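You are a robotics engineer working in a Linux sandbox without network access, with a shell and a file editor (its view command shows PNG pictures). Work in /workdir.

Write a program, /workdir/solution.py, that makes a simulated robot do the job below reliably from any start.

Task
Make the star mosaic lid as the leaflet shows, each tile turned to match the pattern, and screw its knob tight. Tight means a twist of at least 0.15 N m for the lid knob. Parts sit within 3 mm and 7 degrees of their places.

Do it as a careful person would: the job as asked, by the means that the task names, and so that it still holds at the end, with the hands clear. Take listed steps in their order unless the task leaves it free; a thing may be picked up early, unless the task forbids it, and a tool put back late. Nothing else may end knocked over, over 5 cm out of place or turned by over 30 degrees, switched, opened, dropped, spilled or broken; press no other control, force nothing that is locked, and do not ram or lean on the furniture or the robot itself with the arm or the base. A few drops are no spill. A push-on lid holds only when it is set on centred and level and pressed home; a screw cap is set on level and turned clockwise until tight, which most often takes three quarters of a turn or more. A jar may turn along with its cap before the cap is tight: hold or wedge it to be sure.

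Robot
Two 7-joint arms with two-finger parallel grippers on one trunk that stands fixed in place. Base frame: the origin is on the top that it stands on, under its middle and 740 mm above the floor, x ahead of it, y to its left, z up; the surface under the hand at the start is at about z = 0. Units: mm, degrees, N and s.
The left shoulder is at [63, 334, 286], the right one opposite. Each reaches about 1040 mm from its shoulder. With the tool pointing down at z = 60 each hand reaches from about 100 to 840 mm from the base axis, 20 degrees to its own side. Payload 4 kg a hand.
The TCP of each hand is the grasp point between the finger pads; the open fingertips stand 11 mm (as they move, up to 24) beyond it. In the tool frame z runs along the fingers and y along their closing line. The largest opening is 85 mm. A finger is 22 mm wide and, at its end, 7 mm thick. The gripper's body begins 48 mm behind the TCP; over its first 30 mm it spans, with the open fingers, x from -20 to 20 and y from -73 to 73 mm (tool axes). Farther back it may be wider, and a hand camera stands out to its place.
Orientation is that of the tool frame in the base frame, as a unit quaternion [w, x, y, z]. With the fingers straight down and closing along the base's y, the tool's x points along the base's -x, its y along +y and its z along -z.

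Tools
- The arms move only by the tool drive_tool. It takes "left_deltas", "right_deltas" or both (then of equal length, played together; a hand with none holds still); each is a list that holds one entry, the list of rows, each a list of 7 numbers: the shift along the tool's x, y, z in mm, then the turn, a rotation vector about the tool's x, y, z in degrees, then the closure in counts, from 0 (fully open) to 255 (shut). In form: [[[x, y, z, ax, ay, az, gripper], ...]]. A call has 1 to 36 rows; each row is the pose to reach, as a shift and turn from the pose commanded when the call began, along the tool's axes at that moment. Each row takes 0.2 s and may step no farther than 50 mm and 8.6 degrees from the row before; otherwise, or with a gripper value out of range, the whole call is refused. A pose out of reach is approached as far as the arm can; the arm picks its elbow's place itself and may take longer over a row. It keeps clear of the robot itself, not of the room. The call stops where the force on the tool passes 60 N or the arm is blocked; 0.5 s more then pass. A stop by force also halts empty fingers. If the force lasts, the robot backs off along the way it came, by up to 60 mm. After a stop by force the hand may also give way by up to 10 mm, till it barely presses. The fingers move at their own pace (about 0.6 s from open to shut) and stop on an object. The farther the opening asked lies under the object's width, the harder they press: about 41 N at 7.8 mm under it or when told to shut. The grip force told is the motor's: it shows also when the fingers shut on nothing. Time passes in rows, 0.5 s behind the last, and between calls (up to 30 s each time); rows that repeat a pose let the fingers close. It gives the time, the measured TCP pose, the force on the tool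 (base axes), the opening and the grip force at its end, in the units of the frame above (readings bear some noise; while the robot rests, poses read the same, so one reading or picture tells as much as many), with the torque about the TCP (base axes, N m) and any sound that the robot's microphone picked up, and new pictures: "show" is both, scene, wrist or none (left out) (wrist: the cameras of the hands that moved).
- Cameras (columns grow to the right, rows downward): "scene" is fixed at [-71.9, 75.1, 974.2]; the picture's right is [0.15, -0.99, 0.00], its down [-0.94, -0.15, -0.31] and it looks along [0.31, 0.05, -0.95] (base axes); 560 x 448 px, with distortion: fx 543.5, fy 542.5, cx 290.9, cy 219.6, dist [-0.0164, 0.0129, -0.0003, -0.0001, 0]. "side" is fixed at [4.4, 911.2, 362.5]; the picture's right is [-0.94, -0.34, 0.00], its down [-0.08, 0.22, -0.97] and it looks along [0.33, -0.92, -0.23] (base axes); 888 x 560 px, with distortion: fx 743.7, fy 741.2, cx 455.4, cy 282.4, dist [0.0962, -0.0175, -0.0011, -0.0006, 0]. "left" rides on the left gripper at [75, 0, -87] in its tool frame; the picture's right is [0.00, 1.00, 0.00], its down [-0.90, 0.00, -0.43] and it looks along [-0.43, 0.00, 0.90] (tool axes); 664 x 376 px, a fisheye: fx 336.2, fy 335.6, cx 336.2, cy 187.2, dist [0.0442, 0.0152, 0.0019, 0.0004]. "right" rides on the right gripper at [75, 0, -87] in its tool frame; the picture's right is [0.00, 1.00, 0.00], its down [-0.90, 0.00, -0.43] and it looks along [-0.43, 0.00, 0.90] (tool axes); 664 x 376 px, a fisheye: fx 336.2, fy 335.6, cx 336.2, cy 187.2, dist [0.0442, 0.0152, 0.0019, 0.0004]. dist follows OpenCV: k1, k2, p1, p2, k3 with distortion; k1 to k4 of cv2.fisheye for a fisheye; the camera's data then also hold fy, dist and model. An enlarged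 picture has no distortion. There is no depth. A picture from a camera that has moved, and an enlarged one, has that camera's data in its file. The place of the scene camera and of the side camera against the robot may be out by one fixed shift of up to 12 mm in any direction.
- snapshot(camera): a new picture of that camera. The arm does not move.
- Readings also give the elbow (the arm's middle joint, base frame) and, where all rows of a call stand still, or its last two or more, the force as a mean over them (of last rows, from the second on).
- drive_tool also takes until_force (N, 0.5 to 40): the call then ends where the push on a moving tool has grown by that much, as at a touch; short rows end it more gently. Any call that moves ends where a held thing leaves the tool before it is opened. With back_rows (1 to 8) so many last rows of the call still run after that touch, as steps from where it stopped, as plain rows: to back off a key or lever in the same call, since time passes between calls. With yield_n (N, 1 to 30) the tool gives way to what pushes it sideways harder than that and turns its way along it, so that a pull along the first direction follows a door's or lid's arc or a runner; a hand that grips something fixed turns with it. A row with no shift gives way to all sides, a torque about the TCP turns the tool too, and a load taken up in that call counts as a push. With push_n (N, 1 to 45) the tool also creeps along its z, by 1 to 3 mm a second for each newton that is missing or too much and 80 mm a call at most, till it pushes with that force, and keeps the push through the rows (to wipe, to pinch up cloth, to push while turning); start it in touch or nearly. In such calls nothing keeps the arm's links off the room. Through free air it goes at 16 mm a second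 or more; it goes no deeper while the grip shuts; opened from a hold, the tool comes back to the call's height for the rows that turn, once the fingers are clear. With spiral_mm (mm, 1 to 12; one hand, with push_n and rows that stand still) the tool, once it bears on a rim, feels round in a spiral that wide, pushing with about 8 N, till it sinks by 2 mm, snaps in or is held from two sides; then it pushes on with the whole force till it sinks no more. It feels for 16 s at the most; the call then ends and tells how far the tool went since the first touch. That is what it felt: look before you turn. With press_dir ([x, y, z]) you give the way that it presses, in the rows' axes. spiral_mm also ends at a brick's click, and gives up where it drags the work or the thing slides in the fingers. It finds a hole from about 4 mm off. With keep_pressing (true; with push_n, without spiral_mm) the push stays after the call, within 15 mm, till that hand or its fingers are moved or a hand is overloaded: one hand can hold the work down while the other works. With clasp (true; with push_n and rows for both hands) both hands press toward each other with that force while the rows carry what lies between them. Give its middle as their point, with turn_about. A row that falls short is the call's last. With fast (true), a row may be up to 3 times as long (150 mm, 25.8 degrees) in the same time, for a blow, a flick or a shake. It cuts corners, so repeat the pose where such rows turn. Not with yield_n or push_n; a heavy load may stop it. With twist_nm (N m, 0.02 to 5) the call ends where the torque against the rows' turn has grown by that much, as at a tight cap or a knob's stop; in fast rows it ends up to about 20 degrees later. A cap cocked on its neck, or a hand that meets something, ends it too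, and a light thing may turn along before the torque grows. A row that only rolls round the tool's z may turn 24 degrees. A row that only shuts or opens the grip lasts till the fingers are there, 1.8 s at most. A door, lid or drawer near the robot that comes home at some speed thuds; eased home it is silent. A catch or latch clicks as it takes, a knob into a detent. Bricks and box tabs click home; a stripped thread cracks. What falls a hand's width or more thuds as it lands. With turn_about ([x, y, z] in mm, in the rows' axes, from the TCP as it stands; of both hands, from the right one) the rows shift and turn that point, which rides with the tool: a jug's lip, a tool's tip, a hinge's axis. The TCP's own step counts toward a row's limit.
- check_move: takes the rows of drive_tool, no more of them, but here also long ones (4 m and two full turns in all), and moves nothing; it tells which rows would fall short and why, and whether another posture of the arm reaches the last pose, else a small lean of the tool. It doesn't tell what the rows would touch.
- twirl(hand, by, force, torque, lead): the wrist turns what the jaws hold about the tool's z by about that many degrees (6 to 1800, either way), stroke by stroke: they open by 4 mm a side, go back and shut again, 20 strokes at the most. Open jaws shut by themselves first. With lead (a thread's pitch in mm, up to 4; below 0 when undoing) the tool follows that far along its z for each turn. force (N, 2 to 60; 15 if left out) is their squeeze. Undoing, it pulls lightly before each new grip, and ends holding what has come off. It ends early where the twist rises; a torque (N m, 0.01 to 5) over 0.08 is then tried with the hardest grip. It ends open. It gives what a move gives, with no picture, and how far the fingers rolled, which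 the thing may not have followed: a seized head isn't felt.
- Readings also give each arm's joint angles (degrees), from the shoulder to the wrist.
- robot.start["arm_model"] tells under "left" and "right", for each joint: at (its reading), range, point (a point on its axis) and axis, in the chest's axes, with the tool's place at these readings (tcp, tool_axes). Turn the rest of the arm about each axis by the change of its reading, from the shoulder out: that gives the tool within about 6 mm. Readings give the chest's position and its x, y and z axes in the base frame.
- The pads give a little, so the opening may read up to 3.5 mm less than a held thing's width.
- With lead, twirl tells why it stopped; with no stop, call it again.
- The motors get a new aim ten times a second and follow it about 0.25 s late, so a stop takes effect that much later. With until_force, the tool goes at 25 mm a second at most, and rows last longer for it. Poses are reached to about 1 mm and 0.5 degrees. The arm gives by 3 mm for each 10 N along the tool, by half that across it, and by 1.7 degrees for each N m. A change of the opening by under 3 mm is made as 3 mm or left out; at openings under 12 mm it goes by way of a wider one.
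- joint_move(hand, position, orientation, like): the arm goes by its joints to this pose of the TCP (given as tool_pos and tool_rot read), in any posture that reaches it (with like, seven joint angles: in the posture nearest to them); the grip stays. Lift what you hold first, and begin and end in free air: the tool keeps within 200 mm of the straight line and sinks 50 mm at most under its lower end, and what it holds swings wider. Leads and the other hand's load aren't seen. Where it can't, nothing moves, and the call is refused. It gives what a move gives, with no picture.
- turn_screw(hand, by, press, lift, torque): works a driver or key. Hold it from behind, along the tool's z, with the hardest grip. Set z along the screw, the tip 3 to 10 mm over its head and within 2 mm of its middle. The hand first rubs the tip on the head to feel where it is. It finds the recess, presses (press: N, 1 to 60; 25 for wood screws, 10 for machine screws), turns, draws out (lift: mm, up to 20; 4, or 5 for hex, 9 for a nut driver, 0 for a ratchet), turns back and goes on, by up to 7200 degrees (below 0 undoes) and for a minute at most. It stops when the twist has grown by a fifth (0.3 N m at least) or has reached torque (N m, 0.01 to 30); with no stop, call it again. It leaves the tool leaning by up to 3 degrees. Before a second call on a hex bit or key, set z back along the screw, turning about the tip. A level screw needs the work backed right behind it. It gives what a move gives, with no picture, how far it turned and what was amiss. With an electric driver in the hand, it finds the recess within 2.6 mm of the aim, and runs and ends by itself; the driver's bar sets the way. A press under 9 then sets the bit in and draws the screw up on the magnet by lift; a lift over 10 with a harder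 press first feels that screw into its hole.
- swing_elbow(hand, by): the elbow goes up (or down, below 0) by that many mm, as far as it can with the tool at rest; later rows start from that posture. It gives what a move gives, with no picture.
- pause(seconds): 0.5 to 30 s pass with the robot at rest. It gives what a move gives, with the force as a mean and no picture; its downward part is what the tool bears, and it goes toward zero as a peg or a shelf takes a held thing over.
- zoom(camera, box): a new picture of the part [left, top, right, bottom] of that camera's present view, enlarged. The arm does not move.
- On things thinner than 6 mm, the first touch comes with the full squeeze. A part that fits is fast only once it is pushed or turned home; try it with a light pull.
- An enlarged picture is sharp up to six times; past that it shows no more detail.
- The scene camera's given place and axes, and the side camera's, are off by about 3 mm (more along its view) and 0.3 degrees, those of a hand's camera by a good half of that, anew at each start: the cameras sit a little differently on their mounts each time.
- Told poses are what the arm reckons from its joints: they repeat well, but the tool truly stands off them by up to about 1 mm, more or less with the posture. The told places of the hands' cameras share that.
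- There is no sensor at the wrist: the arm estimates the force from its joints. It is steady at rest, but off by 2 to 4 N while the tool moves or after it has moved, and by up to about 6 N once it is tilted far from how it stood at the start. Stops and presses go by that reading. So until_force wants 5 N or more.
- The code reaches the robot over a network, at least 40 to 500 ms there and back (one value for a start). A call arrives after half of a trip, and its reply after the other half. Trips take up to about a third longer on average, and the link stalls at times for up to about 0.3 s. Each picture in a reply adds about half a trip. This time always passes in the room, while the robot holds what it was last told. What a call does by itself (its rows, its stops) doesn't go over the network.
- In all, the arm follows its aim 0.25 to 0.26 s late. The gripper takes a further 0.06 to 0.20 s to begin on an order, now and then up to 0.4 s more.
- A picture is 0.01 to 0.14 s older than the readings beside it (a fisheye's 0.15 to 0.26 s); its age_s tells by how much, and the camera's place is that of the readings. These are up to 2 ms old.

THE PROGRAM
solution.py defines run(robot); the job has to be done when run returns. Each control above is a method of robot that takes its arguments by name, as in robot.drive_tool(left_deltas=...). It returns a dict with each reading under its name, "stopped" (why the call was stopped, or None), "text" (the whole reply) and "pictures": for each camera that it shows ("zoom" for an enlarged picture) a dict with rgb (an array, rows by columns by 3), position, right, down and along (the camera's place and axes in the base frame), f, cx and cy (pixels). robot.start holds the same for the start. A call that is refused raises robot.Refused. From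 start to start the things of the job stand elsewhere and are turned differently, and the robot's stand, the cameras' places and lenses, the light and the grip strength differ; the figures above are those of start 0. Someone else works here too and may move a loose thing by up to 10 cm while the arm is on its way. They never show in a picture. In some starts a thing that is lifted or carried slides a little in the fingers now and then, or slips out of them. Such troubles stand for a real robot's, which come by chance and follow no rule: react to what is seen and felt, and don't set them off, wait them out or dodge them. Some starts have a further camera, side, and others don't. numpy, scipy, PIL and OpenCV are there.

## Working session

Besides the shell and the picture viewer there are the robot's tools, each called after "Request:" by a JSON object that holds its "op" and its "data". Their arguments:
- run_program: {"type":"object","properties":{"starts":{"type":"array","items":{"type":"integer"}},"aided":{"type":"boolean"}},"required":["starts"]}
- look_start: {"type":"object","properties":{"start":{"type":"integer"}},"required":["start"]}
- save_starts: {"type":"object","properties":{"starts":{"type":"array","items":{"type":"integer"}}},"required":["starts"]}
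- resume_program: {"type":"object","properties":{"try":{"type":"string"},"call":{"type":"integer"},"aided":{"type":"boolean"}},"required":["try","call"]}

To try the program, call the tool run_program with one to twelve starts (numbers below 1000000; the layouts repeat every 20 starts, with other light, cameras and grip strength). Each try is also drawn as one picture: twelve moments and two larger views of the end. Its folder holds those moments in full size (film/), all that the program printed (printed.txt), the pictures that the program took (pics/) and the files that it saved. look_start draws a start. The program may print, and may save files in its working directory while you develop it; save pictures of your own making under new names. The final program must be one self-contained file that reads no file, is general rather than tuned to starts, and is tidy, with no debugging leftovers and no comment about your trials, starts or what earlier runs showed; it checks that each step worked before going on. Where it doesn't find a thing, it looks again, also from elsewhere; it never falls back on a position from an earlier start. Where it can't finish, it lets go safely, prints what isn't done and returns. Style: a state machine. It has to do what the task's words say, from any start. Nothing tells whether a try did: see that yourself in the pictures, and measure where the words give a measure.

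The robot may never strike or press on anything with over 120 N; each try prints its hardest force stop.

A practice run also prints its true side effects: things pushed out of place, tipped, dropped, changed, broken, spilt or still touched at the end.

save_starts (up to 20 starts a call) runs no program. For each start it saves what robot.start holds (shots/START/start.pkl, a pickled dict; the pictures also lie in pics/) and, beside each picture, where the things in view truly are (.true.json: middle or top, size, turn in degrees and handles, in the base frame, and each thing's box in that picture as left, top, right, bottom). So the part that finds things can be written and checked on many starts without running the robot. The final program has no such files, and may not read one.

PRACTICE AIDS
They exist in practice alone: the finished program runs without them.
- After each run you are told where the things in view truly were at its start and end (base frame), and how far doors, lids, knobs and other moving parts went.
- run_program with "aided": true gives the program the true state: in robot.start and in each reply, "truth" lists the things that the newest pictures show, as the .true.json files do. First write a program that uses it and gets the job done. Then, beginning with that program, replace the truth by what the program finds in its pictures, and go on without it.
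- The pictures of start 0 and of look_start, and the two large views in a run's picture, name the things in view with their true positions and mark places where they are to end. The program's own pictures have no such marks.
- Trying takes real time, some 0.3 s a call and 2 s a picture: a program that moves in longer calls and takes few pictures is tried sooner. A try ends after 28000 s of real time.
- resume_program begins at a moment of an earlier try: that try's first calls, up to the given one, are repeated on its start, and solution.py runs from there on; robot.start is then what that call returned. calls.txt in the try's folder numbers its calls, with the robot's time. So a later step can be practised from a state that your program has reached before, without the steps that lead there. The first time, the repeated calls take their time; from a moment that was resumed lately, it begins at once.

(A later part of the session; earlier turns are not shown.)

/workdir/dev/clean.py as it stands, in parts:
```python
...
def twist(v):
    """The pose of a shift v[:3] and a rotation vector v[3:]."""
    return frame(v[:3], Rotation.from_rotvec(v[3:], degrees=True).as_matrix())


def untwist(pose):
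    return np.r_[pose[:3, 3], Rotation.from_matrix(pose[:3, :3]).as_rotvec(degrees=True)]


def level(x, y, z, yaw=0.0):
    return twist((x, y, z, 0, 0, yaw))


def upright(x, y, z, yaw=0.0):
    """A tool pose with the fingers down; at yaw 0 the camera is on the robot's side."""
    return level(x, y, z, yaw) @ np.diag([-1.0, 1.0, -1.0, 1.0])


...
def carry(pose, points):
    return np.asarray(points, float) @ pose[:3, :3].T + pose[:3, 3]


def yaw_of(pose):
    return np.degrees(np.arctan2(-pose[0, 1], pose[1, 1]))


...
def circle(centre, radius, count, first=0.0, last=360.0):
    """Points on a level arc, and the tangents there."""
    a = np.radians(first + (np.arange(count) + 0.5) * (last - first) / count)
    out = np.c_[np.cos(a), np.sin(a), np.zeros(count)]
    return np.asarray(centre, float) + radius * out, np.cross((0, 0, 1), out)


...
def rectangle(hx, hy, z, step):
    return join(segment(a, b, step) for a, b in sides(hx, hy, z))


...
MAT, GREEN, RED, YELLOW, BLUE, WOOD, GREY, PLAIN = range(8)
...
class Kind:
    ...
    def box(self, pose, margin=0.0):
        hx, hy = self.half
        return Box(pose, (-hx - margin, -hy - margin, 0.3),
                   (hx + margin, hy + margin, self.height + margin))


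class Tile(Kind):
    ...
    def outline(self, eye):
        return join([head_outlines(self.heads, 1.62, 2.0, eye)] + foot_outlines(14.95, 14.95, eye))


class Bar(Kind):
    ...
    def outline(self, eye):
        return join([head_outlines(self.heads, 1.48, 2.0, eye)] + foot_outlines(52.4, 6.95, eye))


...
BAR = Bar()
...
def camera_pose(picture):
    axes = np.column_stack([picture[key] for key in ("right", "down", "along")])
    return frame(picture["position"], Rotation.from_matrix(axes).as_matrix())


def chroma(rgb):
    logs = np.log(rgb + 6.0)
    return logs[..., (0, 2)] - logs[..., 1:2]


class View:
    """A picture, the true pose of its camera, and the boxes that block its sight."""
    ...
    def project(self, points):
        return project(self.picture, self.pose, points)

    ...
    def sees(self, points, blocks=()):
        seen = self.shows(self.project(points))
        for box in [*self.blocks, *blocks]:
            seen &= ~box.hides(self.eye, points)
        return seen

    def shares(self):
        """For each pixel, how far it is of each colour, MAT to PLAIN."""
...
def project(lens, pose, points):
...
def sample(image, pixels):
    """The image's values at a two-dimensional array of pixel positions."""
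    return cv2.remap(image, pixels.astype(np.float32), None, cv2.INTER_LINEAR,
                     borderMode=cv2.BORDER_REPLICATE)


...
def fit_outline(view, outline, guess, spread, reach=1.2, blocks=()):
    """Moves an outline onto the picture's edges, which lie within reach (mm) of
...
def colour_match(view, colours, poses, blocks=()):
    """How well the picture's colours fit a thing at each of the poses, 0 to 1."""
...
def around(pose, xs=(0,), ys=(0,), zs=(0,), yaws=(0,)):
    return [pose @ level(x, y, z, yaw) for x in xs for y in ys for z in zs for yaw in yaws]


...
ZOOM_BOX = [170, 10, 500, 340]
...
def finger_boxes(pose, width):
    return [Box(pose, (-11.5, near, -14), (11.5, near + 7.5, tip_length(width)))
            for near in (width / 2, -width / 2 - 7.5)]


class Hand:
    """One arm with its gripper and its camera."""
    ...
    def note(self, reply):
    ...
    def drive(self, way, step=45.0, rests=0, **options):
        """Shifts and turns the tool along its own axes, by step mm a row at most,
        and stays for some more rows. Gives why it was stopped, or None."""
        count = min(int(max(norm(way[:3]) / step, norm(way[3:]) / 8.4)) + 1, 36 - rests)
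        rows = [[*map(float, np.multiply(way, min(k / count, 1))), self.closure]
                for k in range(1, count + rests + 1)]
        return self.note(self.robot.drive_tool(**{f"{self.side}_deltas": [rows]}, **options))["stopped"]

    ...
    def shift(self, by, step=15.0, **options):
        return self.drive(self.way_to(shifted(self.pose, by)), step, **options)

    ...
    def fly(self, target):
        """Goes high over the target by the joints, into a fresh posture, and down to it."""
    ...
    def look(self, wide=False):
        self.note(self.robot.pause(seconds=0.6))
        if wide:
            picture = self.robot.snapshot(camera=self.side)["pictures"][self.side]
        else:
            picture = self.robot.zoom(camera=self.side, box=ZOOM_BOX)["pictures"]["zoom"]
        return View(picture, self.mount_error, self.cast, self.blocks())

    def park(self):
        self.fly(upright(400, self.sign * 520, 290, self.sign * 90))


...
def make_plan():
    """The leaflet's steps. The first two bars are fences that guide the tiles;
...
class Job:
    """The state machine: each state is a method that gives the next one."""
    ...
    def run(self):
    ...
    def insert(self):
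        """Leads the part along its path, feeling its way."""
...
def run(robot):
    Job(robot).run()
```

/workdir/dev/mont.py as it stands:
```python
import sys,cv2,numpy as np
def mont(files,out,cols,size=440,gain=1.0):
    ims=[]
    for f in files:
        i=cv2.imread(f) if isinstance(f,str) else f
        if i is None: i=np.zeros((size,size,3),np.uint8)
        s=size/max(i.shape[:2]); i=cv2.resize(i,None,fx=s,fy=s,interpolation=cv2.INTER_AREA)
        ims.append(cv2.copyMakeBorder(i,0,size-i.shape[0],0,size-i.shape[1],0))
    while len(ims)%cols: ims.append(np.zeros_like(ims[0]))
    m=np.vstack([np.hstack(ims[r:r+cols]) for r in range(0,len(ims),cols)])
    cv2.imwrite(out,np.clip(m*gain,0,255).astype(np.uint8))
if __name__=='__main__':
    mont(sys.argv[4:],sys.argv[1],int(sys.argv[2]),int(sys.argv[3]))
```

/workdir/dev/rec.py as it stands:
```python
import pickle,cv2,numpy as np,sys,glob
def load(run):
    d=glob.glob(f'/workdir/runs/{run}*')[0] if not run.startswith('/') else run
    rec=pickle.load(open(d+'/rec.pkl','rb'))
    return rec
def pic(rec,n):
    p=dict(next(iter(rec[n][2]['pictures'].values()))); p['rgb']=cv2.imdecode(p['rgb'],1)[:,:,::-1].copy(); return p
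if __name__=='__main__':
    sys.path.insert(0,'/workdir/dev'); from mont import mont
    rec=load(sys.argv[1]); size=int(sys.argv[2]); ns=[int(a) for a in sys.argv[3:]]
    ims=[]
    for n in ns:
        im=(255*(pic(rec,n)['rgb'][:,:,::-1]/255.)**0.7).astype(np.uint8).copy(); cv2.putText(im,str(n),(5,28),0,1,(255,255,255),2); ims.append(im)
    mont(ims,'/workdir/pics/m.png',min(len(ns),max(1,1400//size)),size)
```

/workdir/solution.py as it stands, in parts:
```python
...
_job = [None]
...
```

View /workdir/runs/008_start3/film.png

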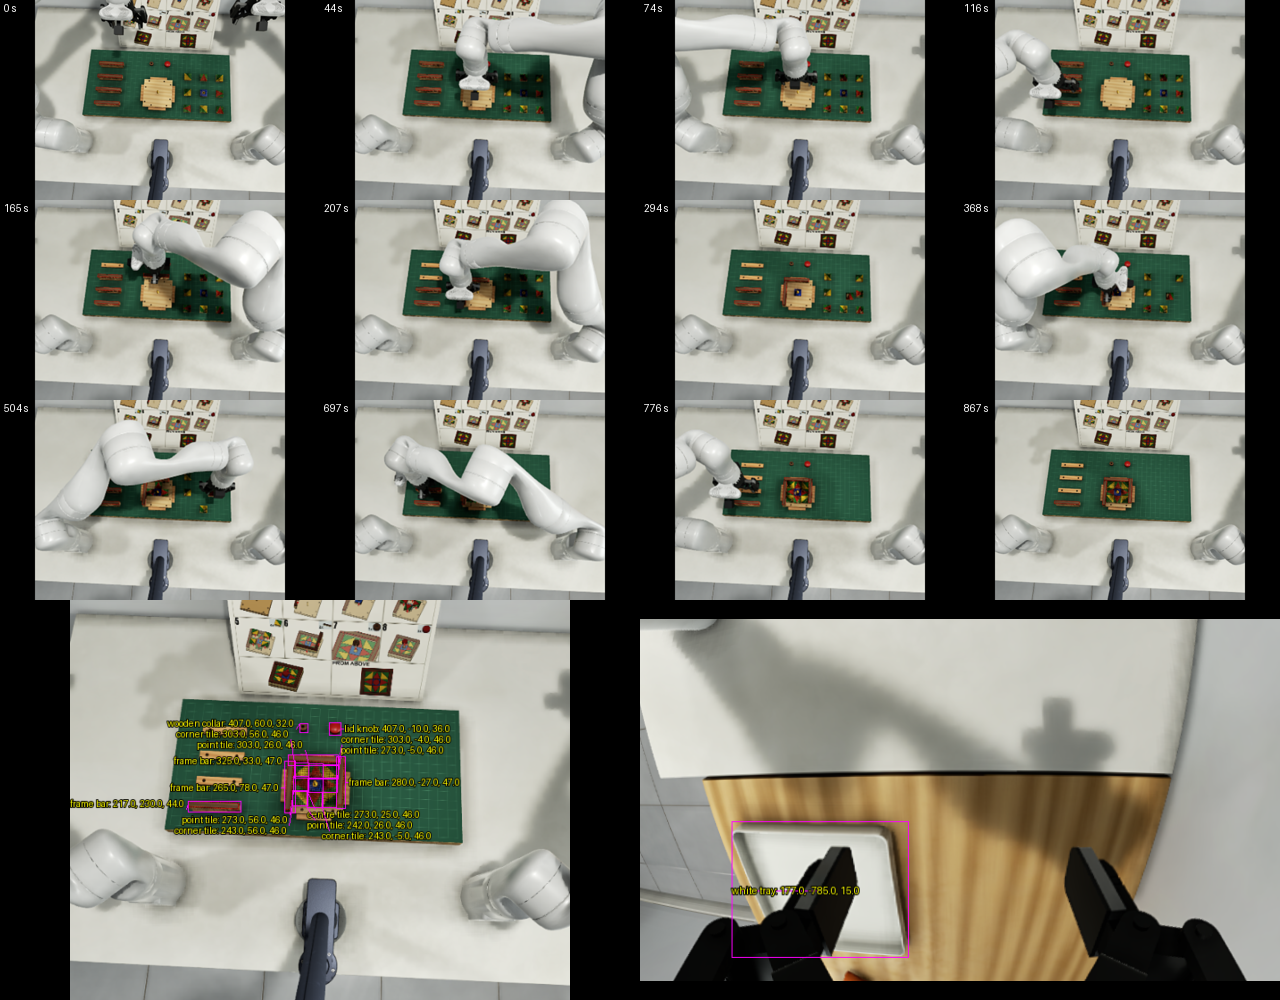

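```bash
cd /workdir && grep -n -B1 -E "fit .*e=0\.[456]" runs/008_start3/log.txt | grep zoom | cut -c1-40; grep -n -A12 "SURVEY near bar" runs/008_start3/log.txt | grep -E "snapshot|JOINT" | head -12 | cut -c1-100; grep calibrated runs/008_start3/log.txt
cat > dev/replay.py <<'E'
"""Replays a recorded try against the dev build and hands every fit_part call to a hook."""
import sys,importlib.util,glob,pickle,cv2,numpy as np
sys.path.insert(0,'/workdir/dev')
from rec import load
class Done(BaseException): pass
class Fake:
    class Refused(Exception): pass
    def __init__(s,rec): s.rec=rec; s.n=0; s.start=s.full(0)
    def full(s,n):
        o=dict(s.rec[n][2]); o['pictures']={k:dict(p,rgb=cv2.imdecode(p['rgb'],1)[:,:,::-1].copy()) for k,p in o['pictures'].items()}; return o
    def __getattr__(s,name):
        def f(**kw):
            s.n+=1
            if s.n>=len(s.rec) or s.rec[s.n][0]!=name: raise Done(f'diverged at {s.n} {name}')
            return s.full(s.n)
        return f
def module(path):
    sp=importlib.util.spec_from_file_location('sol',path); m=importlib.util.module_from_spec(sp); sys.modules['sol']=m; sp.loader.exec_module(m); return m
def harvest(run):
    """all looks of a run: call number, state, side, hand pose, width, lid, E, cast, slot index, hold, part"""
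    d=glob.glob(f'/workdir/runs/{run}*')[0]; m=module(d+'/solution.py'); rb=Fake(load(d)); out=[]
    job=m.Job(rb); m._job[0]=job; look=m.Hand.look
    def spy(h,*a,**k):
        v=look(h,*a,**k); st=[l for l in m._lines if l[0]!=' '][-1].split()[0]
        out.append(dict(n=rb.n,state=st,side=h.side,pose=h.pose,width=h.width,lid=h.lid,E=h.mount_error,cast=h.cast,k=len(job.done),hold=job.hold,part=job.part)); return v
    m.Hand.look=spy
    try: job.run()
    except Done as e: print(e)
    pickle.dump(out,open(d+'/looks.pkl','wb')); return out
def looks(run):
    d=glob.glob(f'/workdir/runs/{run}*')[0]
    try: return pickle.load(open(d+'/looks.pkl','rb'))
    except FileNotFoundError: return harvest(run)
def draw(v,curves,s=1,gamma=.6):
    im=(255*(v.rgb/255)**gamma).astype(np.uint8)[:,:,::-1].copy(); im=cv2.resize(im,None,fx=s,fy=s,interpolation=cv2.INTER_CUBIC)
    for P in curves:
        for u in v.project(P): cv2.circle(im,tuple(int(16*((c+.5)*s-.5)) for c in u),12,(255,255,0),-1,cv2.LINE_AA,4)
    return im
E
cat > dev/t3.py <<'E'
import sys; sys.path.insert(0,'dev')
from clean import *
from replay import looks,draw
from rec import load,pic
from mont import mont
np.set_printoptions(precision=2,suppress=True,linewidth=160)
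rec=load('008'); L=looks('008'); plan=make_plan(); ims=[]
for l in L:
    if l['state']=='BRING' and l['k'] in (3,4,5,9):
        v=View(pic(rec,l['n']),l['E'],l['cast'],finger_boxes(l['pose'],l['width']+1)); kind=plan[l['k']].kind; P=l['pose']@l['hold']
        pts=carry(P,kind.outline(carry(inv(P),v.eye))[0]); pts=pts[v.sees(pts)]
        c=(v.project(carry(P,(0,0,8)))*3).astype(int); ims.append(draw(v,[pts],3,.5)[c[1]-330:c[1]+330,c[0]-330:c[0]+330])
mont(ims,'pics/m.png',2,660)
E
python3 dev/t3.py
```

```text
107-  #90 zoom right
137-  #111 zoom right
257-  #201 zoom left
290-  #225 zoom left
409-  #310 zoom left
440-  #332 zoom left
476-  #359 zoom left
543-  #408 zoom right
565-  #422 t=736.3 r JOINT -> p=[237.3, -174.1, 179.4] j=[-4, 4, -46, 131, 4, 46, 135] like=[21, 32,
567-  #425 snapshot right
570-  #426 t=740.3 r JOINT -> p=[362.9, -173.3, 178.7] j=[-2, 18, -37, 116, 14, 51, 138] like=[7, 32
572-  #429 snapshot right
600-  #447 t=768.6 l JOINT -> p=[363.2, 226.0, 178.7] j=[-16, 17, -42, 119, 14, 50, 146] like=[-1, 3
602-  #450 snapshot left
604-  #451 t=773.5 l JOINT -> p=[238.1, 225.9, 178.7] j=[7, -2, -22, 136, -1, 46, 152] like=[10, 32,
606-  #454 snapshot left
609-  #455 t=779.3 l JOINT -> p=[400.2, 520.2, 290.1] j=[-43, 13, -17, 95, 4, 72, 115] like=[-49, 32
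610-  #456 t=783.6 r JOINT -> p=[236.4, 26.2, 179.2] j=[38, 25, -35, 106, 18, 55, 99] like=[44, 32, 
635-  #472 t=800.8 r JOINT -> p=[237.7, -173.7, 179.4] j=[-1, 3, -44, 131, 3, 46, 136] like=[21, 32,
637-  #475 snapshot right
  calibrated right True lid=[272.74  24.52  38.9   -0.1   -0.09   0.12] E=[ 1.32 -1.31 -2.61 -0.09  0.03 -0.02] cast=[-0.03  0.01]
  calibrated left True lid=[272.65  25.2   38.7   -0.02  -0.01   0.  ] E=[ 1.72 -0.82  2.43  0.09  0.03 -0.04] cast=[ 0.01 -0.02]
Stopped: looking failed for the near bar
Not done: near bar, collar, knob
```

View /workdir/pics/m.png

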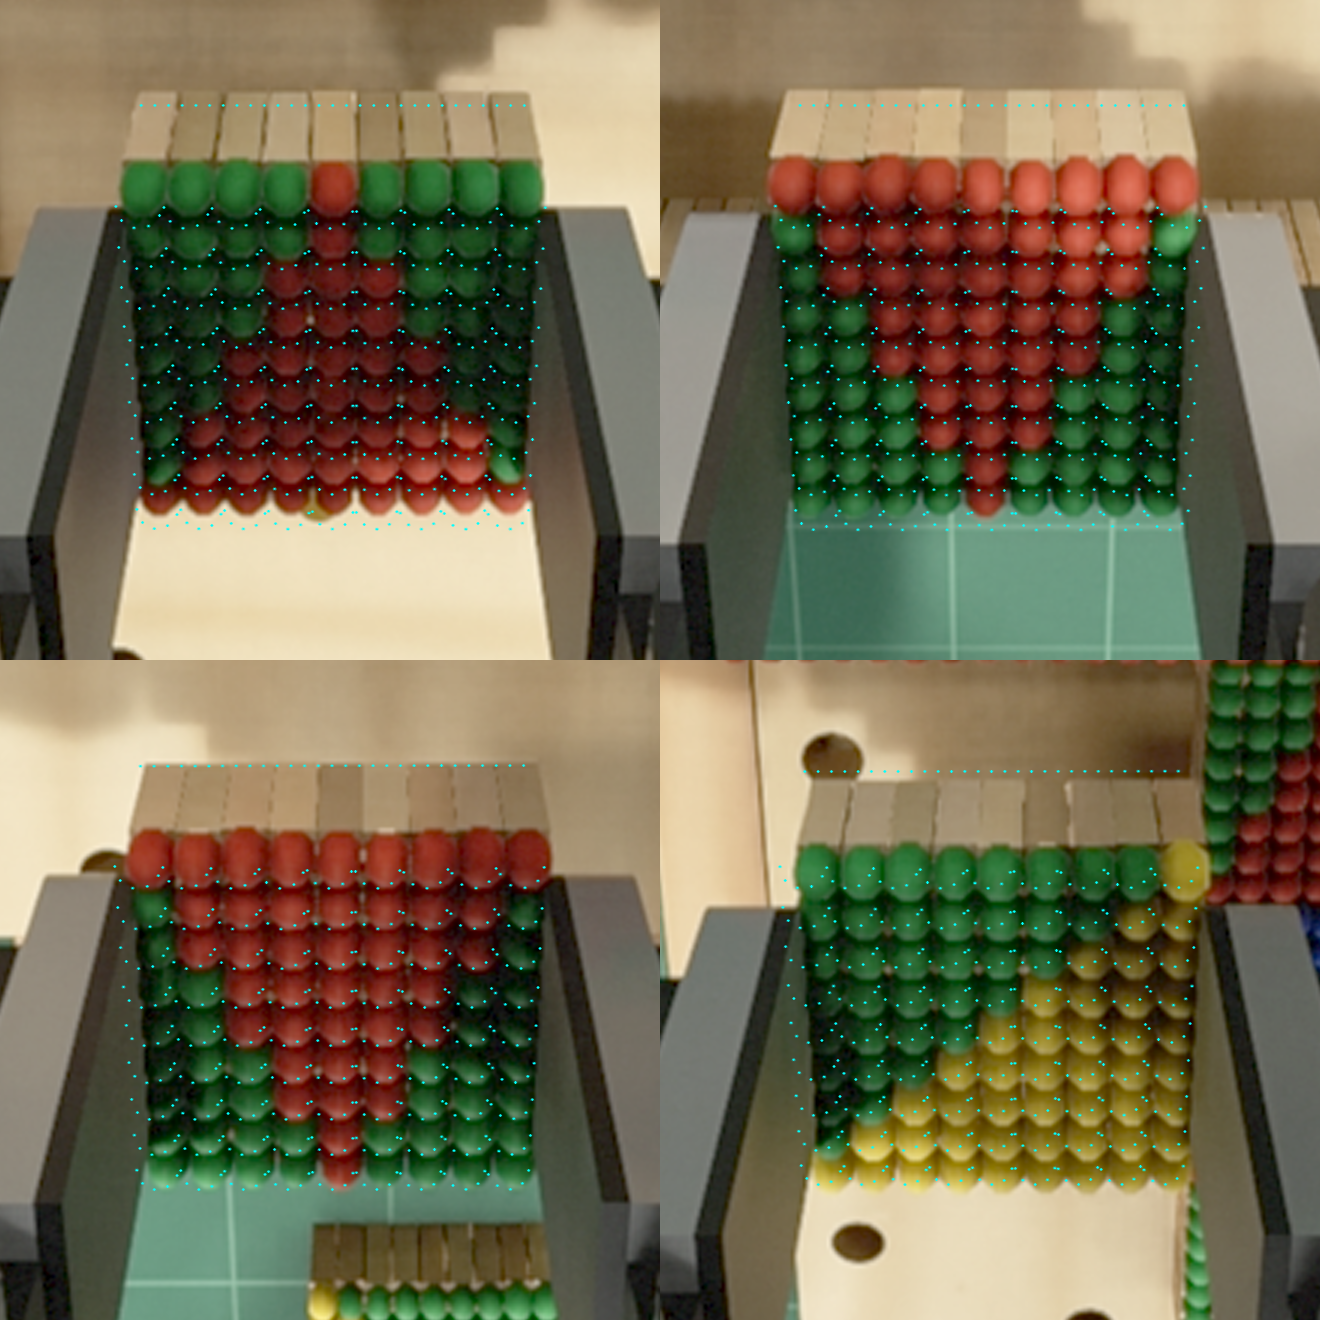

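```bash
cd /workdir && cat > dev/t4.py <<'E'
import sys; sys.path.insert(0,'dev')
from clean import *
from replay import looks,draw
from rec import load,pic
np.set_printoptions(precision=2,suppress=True,linewidth=160)
rec=load('008'); L=looks('008')
for side in ('left','right'):
    M=[inv(l['pose'])@camera_pose(pic(rec,l['n'])) for l in L if l['side']==side]
    d=np.array([untwist(M[0]@inv(m)) for m in M]); print(side,untwist(M[0]),'\n',d.std(0),abs(d-d.mean(0)).max(0))
l=[l for l in L if l['state']=='BRING'][5]; n=l['n']
for k in range(n-3,n+3): print(k,rec[k][0],rec[k][2].get('clock'),rec[k][2].get('left_tool_pos'),rec[k][2].get('left_tool_rot'),[ (p['position'],p['age_s']) for p in rec[k][2]['pictures'].values()])
for l in L:
    if l['state']=='BRING': p=pic(rec,l['n']); print(l['k'],l['side'],p['f'],p['cx'],p['cy'],untwist(inv(l['pose'])@camera_pose(p)),l['width'])
E
python3 dev/t4.py
```

```text
left [ 75.5   -0.1  -87.5  -20.02 -19.93  88.39] 
 [0.44 0.39 0.12 0.06 0.06 0.04] [1.   0.88 0.28 0.12 0.12 0.1 ]
right [ 75.25  -0.23 -87.4  -19.95 -20.07  88.32] 
 [0.26 0.23 0.15 0.06 0.05 0.04] [0.61 0.81 0.33 0.13 0.11 0.08]
222 drive_tool 391.9 [243.2, -53.6, 109.0] [0.0, 1.0, -0.001, 0.0] []
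223 drive_tool 394.8 [272.6, -8.1, 108.3] [0.001, 0.709, 0.705, 0.0] []
224 pause 395.9 [272.3, -8.2, 108.4] [0.001, 0.708, 0.706, -0.001] []
225 zoom None None None [(array([273.1,  67.4, 195.8]), 0.209)]
226 drive_tool 397.3 [272.4, -8.1, 108.4] [0.004, 0.708, 0.706, -0.003] []
227 drive_tool 398.3 [272.2, -7.1, 108.7] [0.005, 0.708, 0.706, -0.004] []
0 right 575.8 334.5 360.0 [ 75.03  -0.25 -87.62 -20.01 -19.99  88.42] 14.0
1 right 575.8 334.5 360.0 [ 75.4   -0.07 -87.5  -19.89 -20.02  88.38] 14.0
2 right 575.8 334.5 360.0 [ 74.45   0.05 -87.2  -19.98 -19.96  88.45] 30.0
3 left 575.8 334.5 360.0 [ 75.85   0.1  -87.4  -19.98 -20.01  88.39] 30.0
4 left 575.8 334.5 360.0 [ 75.1   -0.55 -87.5  -19.95 -19.97  88.41] 30.0
5 left 575.8 334.5 360.0 [ 75.35   0.59 -87.61 -20.04 -19.98  88.48] 30.0
6 left 575.8 334.5 360.0 [ 74.48   0.05 -87.55 -19.92 -20.04  88.49] 30.0
7 left 575.8 334.5 360.0 [ 74.81  -0.76 -87.42 -19.87 -19.96  88.35] 30.0
8 left 575.8 334.5 360.0 [ 74.68   0.25 -87.45 -20.02 -20.08  88.4 ] 30.0
9 left 575.8 334.5 360.0 [ 75.     0.86 -87.72 -19.99 -19.99  88.5 ] 30.0
10 left 575.8 334.5 360.0 [ 75.62  -0.15 -87.45 -19.98 -19.92  88.33] 30.0
11 right 575.8 334.5 360.0 [ 74.73   0.25 -87.65 -19.92 -19.89  88.4 ] 14.0
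```

```bash
cd /workdir && cat dev/clean.py > solution.py && cat >> solution.py <<'E'

def run(robot):
    import pickle
    R = Hand(robot, 'right'); L = Hand(robot, 'left'); L.shift((-100, 0, 0), 45.0); L.park()
    lid = level(272.7, 24.6, 39)
    R.fly(lid @ upright(0, 0, 75))
    rng = np.random.default_rng(1); log = []; cmd = np.zeros(3)
    for k in range(12):
        d = rng.normal(size=3); d *= [0.3, 0.6, 1.0, 3.0][k % 4] / norm(d)
        cmd = cmd + d
        R.drive(np.r_[d, 0, 0, 0], 2.0, rests=1); row = dict(cmd=cmd.copy(), tool=[R.pose[:3, 3]], cam=[], vis=[])
        for wait in (0.5, 2.0):
            R.note(robot.pause(seconds=wait)); row['tool'].append(R.pose[:3, 3])
            v = View(robot.zoom(camera='right', box=ZOOM_BOX)['pictures']['zoom'])
            B, e = max((fit_outline(v, blank_outline, g, (5, 5, 3, .002, .002, 3), reach=3) for g in around(lid, (-2, 2), (-2, 2))), key=lambda f: f[1])
            row['cam'].append(carry(v.told @ inv(M), (0, 0, 0)) if k or wait > 1 else R.pose[:3, 3])
            if not k and wait < 1: M = inv(R.pose) @ v.told
            row['vis'].append(B[:3, 3])
            R.note(robot.pause(seconds=0.5)); row['tool'].append(R.pose[:3, 3])
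        log.append(row)
    pickle.dump(log, open('log.pkl', 'wb'))
E
```

```text
(no output)
```

Request:
{"op": "run_program", "data": {"starts": [3], "aided": true}}

```text
start 3: the program ran to its end; ended at 98 s after 88 calls; force stops 0; side effects: none; picture: runs/009_start3/film.png
truly, at the start (base frame, mm): frame bar middle [217.0, 230.0, 44.0], turned -90.0 degrees; frame bar middle [275.0, 230.0, 44.0], turned -90.0 degrees; frame bar middle [333.0, 230.0, 44.0], turned -90.0 degrees; frame bar middle [391.0, 230.0, 44.0], turned -90.0 degrees; centre tile middle [282.0, -168.0, 34.0], turned -90.0 degrees; point tile middle [212.0, -100.0, 34.0], turned 0.0 degrees; point tile middle [212.0, -236.0, 34.0], turned -90.0 degrees; point tile middle [282.0, -236.0, 34.0], turned -180.0 degrees; point tile middle [352.0, -168.0, 34.0], turned -90.0 degrees; corner tile middle [212.0, -168.0, 34.0], turned 90.0 degrees; corner tile middle [282.0, -100.0, 34.0], turned 0.0 degrees; corner tile middle [352.0, -100.0, 34.0], turned -90.0 degrees; corner tile middle [352.0, -236.0, 34.0], turned 0.0 degrees; wooden collar middle [407.0, 60.0, 32.0], turned -90.0 degrees; lid knob middle [407.0, -10.0, 36.0], turned -90.0 degrees; mosaic lid leaflet middle [592.0, 4.0, 133.0], turned -90.0 degrees
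truly, at the end (base frame, mm): frame bar middle [217.0, 230.0, 44.0], turned -90.0 degrees; frame bar middle [275.0, 230.0, 44.0], turned -90.0 degrees; frame bar middle [333.0, 230.0, 44.0], turned -90.0 degrees; frame bar middle [391.0, 230.0, 44.0], turned -90.0 degrees; centre tile middle [282.0, -168.0, 34.0], turned -90.0 degrees; point tile middle [212.0, -100.0, 34.0], turned 0.0 degrees; point tile middle [212.0, -236.0, 34.0], turned -90.0 degrees; point tile middle [282.0, -236.0, 34.0], turned -180.0 degrees; point tile middle [352.0, -168.0, 34.0], turned -90.0 degrees; corner tile middle [212.0, -168.0, 34.0], turned 90.0 degrees; corner tile middle [282.0, -100.0, 34.0], turned 0.0 degrees; corner tile middle [352.0, -100.0, 34.0], turned -90.0 degrees; corner tile middle [352.0, -236.0, 34.0], turned 0.0 degrees; wooden collar middle [407.0, 60.0, 32.0], turned -90.0 degrees; lid knob middle [407.0, -10.0, 36.0], turned -90.0 degrees; lid blank middle [272.0, 25.0, 50.0], turned -90.0 degrees
```

```bash
cd /workdir && python3 - <<'E'
import pickle,numpy as np,glob
np.set_printoptions(precision=2,suppress=True,linewidth=200)
log=pickle.load(open(glob.glob('runs/009*')[0]+'/log.pkl','rb'))
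S=np.array([-1,1,-1])
c0=np.mean([r['tool'][0]-r['cmd']*S for r in log],0); v0=np.mean([r['vis'] for r in log],(0,1))
for r in log:
    c=c0+r['cmd']*S
    print('tool',*[(t-c)[:2] for t in r['tool']],'cam',*[(t-c)[:2] for t in r['cam']],'true',*[(t-c-(v-v0))[:2] for t,v in zip(r['cam'],r['vis'])])
E
```

```text
tool [ 0.15 -0.2 ] [ 0.05 -0.2 ] [ 0.05 -0.2 ] [ 0.05 -0.2 ] [ 0.05 -0.2 ] cam [ 0.05 -0.2 ] [ 0.05 -0.1 ] true [ 0.12 -0.2 ] [ 0.12 -0.18]
tool [-0.42  0.47] [-0.42  0.47] [-0.42  0.47] [-0.42  0.47] [-0.42  0.47] cam [-0.32  0.48] [-0.33  0.48] true [-0.39  0.47] [-0.38  0.46]
tool [-0.24 -0.1 ] [-0.24 -0.1 ] [-0.24 -0.1 ] [-0.24 -0.1 ] [-0.24 -0.1 ] cam [-0.07 -0.09] [-0.06 -0.1 ] true [-0.01 -0.14] [ 0.   -0.15]
tool [-0.12  0.06] [-0.12  0.06] [-0.02  0.06] [-0.12  0.06] [-0.12  0.06] cam [0.09 0.15] [0.09 0.04] true [0.14 0.07] [0.14 0.06]
tool [-0.36  0.12] [-0.26  0.12] [-0.36  0.12] [-0.36  0.12] [-0.26  0.12] cam [-0.16  0.1 ] [-0.16  0.2 ] true [-0.11  0.12] [-0.1   0.13]
tool [0.28 0.08] [0.18 0.08] [0.28 0.08] [0.18 0.08] [0.18 0.08] cam [0.38 0.17] [0.38 0.16] true [0.44 0.09] [0.44 0.09]
tool [0.53 0.29] [0.43 0.29] [0.53 0.29] [0.43 0.29] [0.43 0.29] cam [0.55 0.51] [0.55 0.51] true [0.47 0.43] [0.46 0.43]
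tool [-0.27 -0.44] [-0.27 -0.44] [-0.27 -0.44] [-0.27 -0.54] [-0.27 -0.44] cam [ 0.15 -0.53] [ 0.15 -0.54] true [ 0.04 -0.33] [ 0.03 -0.34]
tool [-0.52 -0.27] [-0.52 -0.27] [-0.52 -0.37] [-0.52 -0.37] [-0.52 -0.37] cam [-0.1  -0.37] [-0.1  -0.37] true [-0.22 -0.19] [-0.21 -0.18]
tool [ 0.5  -0.32] [ 0.4  -0.32] [ 0.4  -0.32] [ 0.4  -0.32] [ 0.4  -0.32] cam [ 0.3  -0.39] [ 0.3  -0.39] true [ 0.32 -0.39] [ 0.32 -0.4 ]
tool [-0.03 -0.06] [-0.03 -0.06] [-0.03 -0.06] [-0.03 -0.06] [-0.03 -0.06] cam [0.15 0.03] [0.15 0.03] true [0.21 0.03] [0.21 0.02]
tool [0.5  0.38] [0.6  0.38] [0.5  0.28] [0.5  0.38] [0.6  0.38] cam [0.58 0.3 ] [0.58 0.3 ] true [0.58 0.25] [0.58 0.24]
```

```bash
cd /workdir && cat > dev/t4.py <<'E'
import sys; sys.path.insert(0,'dev')
from clean import *
from replay import looks,draw
from rec import load,pic
np.set_printoptions(precision=2,suppress=True,linewidth=160)
rec=load('008'); L=looks('008'); plan=make_plan()
for side in ('left','right'):
    LL=[l for l in L if l['side']==side]
    Ms=[inv(l['pose'])@camera_pose(pic(rec,l['n'])) for l in LL]
    M=twist(np.mean([untwist(m) for m in Ms],0)); print(untwist(M),untwist(inv(twist([75,0,-87.3,0,0,0]))@M))
    for l,m in zip(LL,Ms):
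        if l['state'] in('BRING','CHECK') and l['k']<11:
            v=View(pic(rec,l['n']),l['E'],l['cast'],finger_boxes(l['pose'],l['width']))
            bl=[s.kind.box(l['lid']@s.pose,2) for s in plan[:l['k']+1]]+([plan[l['k']].kind.box(l['pose']@l['hold'],2)] if l['state']=='BRING' else [])
            B,e=fit_outline(v,blank_outline,l['lid'],(1,1,.002,.002,.002,1),blocks=bl)
            d=(l['pose']@M@inv(v.told)); B2=d@B
            print(l['k'],l['state'],'yaw',round(yaw_of(l['pose'])),'cam',B[:2,3],'tool',B2[:2,3],round(e,2),'z',round(B2[2,3]-B[2,3],2))
E
python3 dev/t4.py
```

```text
[ 74.82  -0.05 -87.51 -19.95 -20.01  88.39] [ -0.18  -0.05  -0.21 -19.95 -20.01  88.39]
3 BRING yaw 180 cam [273.09  25.01] tool [272.11  25.2 ] 0.76 z 0.08
3 CHECK yaw 180 cam [273.21  24.93] tool [272.56  25.33] 0.94 z 0.2
4 BRING yaw 90 cam [273.03  24.9 ] tool [272.61  25.26] 0.99 z 0.03
4 CHECK yaw 90 cam [273.01  25.49] tool [272.46  25.65] 0.99 z 0.07
5 BRING yaw -90 cam [273.18  25.95] tool [272.33  25.51] 1.0 z -0.12
5 CHECK yaw -90 cam [273.15  25.68] tool [272.25  25.5 ] 0.93 z -0.08
6 BRING yaw 0 cam [272.68  25.58] tool [272.35  25.72] 0.85 z -0.02
6 CHECK yaw 0 cam [272.88  25.67] tool [272.46  25.42] 0.97 z 0.01
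7 BRING yaw 90 cam [272.97  25.35] tool [272.21  25.6 ] 0.99 z 0.17
7 CHECK yaw 90 cam [272.83  25.46] tool [272.53  25.76] 0.99 z 0.08
8 BRING yaw 0 cam [272.77  25.7 ] tool [272.37  25.41] 0.92 z -0.01
8 CHECK yaw 0 cam [272.96  25.7 ] tool [272.62  25.51] 0.96 z -0.12
9 BRING yaw -90 cam [273.2   25.53] tool [272.29  25.41] 0.86 z -0.26
9 CHECK yaw -90 cam [273.19  25.66] tool [272.39  25.3 ] 0.87 z 0.13
10 BRING yaw 180 cam [273.31  25.6 ] tool [272.45  25.73] 0.96 z 0.12
10 CHECK yaw 180 cam [273.24  25.57] tool [272.5   25.72] 0.86 z 0.21
[ 75.1   -0.12 -87.43 -19.97 -20.    88.4 ] [  0.1   -0.12  -0.13 -19.97 -20.    88.4 ]
0 BRING yaw -90 cam [272.39  24.52] tool [272.44  24.61] 0.99 z -0.18
0 CHECK yaw -90 cam [272.27  24.7 ] tool [272.57  25.01] 0.93 z 0.08
1 BRING yaw 0 cam [272.66  24.47] tool [273.07  24.62] 1.0 z -0.07
1 CHECK yaw 0 cam [272.42  24.32] tool [272.78  24.64] 0.97 z -0.13
2 BRING yaw -180 cam [272.41  24.47] tool [272.98  24.71] 0.95 z 0.27
2 CHECK yaw -180 cam [272.82  24.43] tool [272.74  24.68] 0.97 z -0.33
```

```bash
cd /workdir && cat > dev/t5.py <<'E'
import sys; sys.path.insert(0,'dev')
from clean import *
from replay import looks,draw
from rec import load,pic
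from mont import mont
np.set_printoptions(precision=2,suppress=True,linewidth=160)
rec=load('008'); L=looks('008')
l=[l for l in L if l['n']==454][0]
v=View(pic(rec,454),l['E'],l['cast'])
sh=v.shares(); cols=np.array([(60,110,30),(0,255,0),(0,0,255),(0,255,255),(255,0,0),(80,130,190),(128,128,128)],float)
cv2.imwrite('pics/m.png',cv2.resize(np.vstack([v.rgb[:,:,::-1],sh[...,:7]@cols]).astype(np.uint8),None,fx=1.5,fy=1.5))
P=level(217,230,36,90)
for c in (RED,WOOD,PLAIN): print(c,colour_match(v,BAR.colours[BAR.colours[:,3]==c],[P]))
top=sample(v.rgb,v.project(carry(P,rectangle(45,2,22.5,3)[0]))[None])[0]; print(np.median(chroma(top),0),np.median(top,0))
hd=sample(v.rgb,v.project(carry(P,BAR.heads))[None])[0]; print(np.median(chroma(hd),0))
E
python3 dev/t5.py
```

```text
2 [0.62]
5 [0.86]
7 [0.99]
[ 0.36 -0.35] [114.53  79.27  55.9 ]
[ 1.1  -0.47]
```

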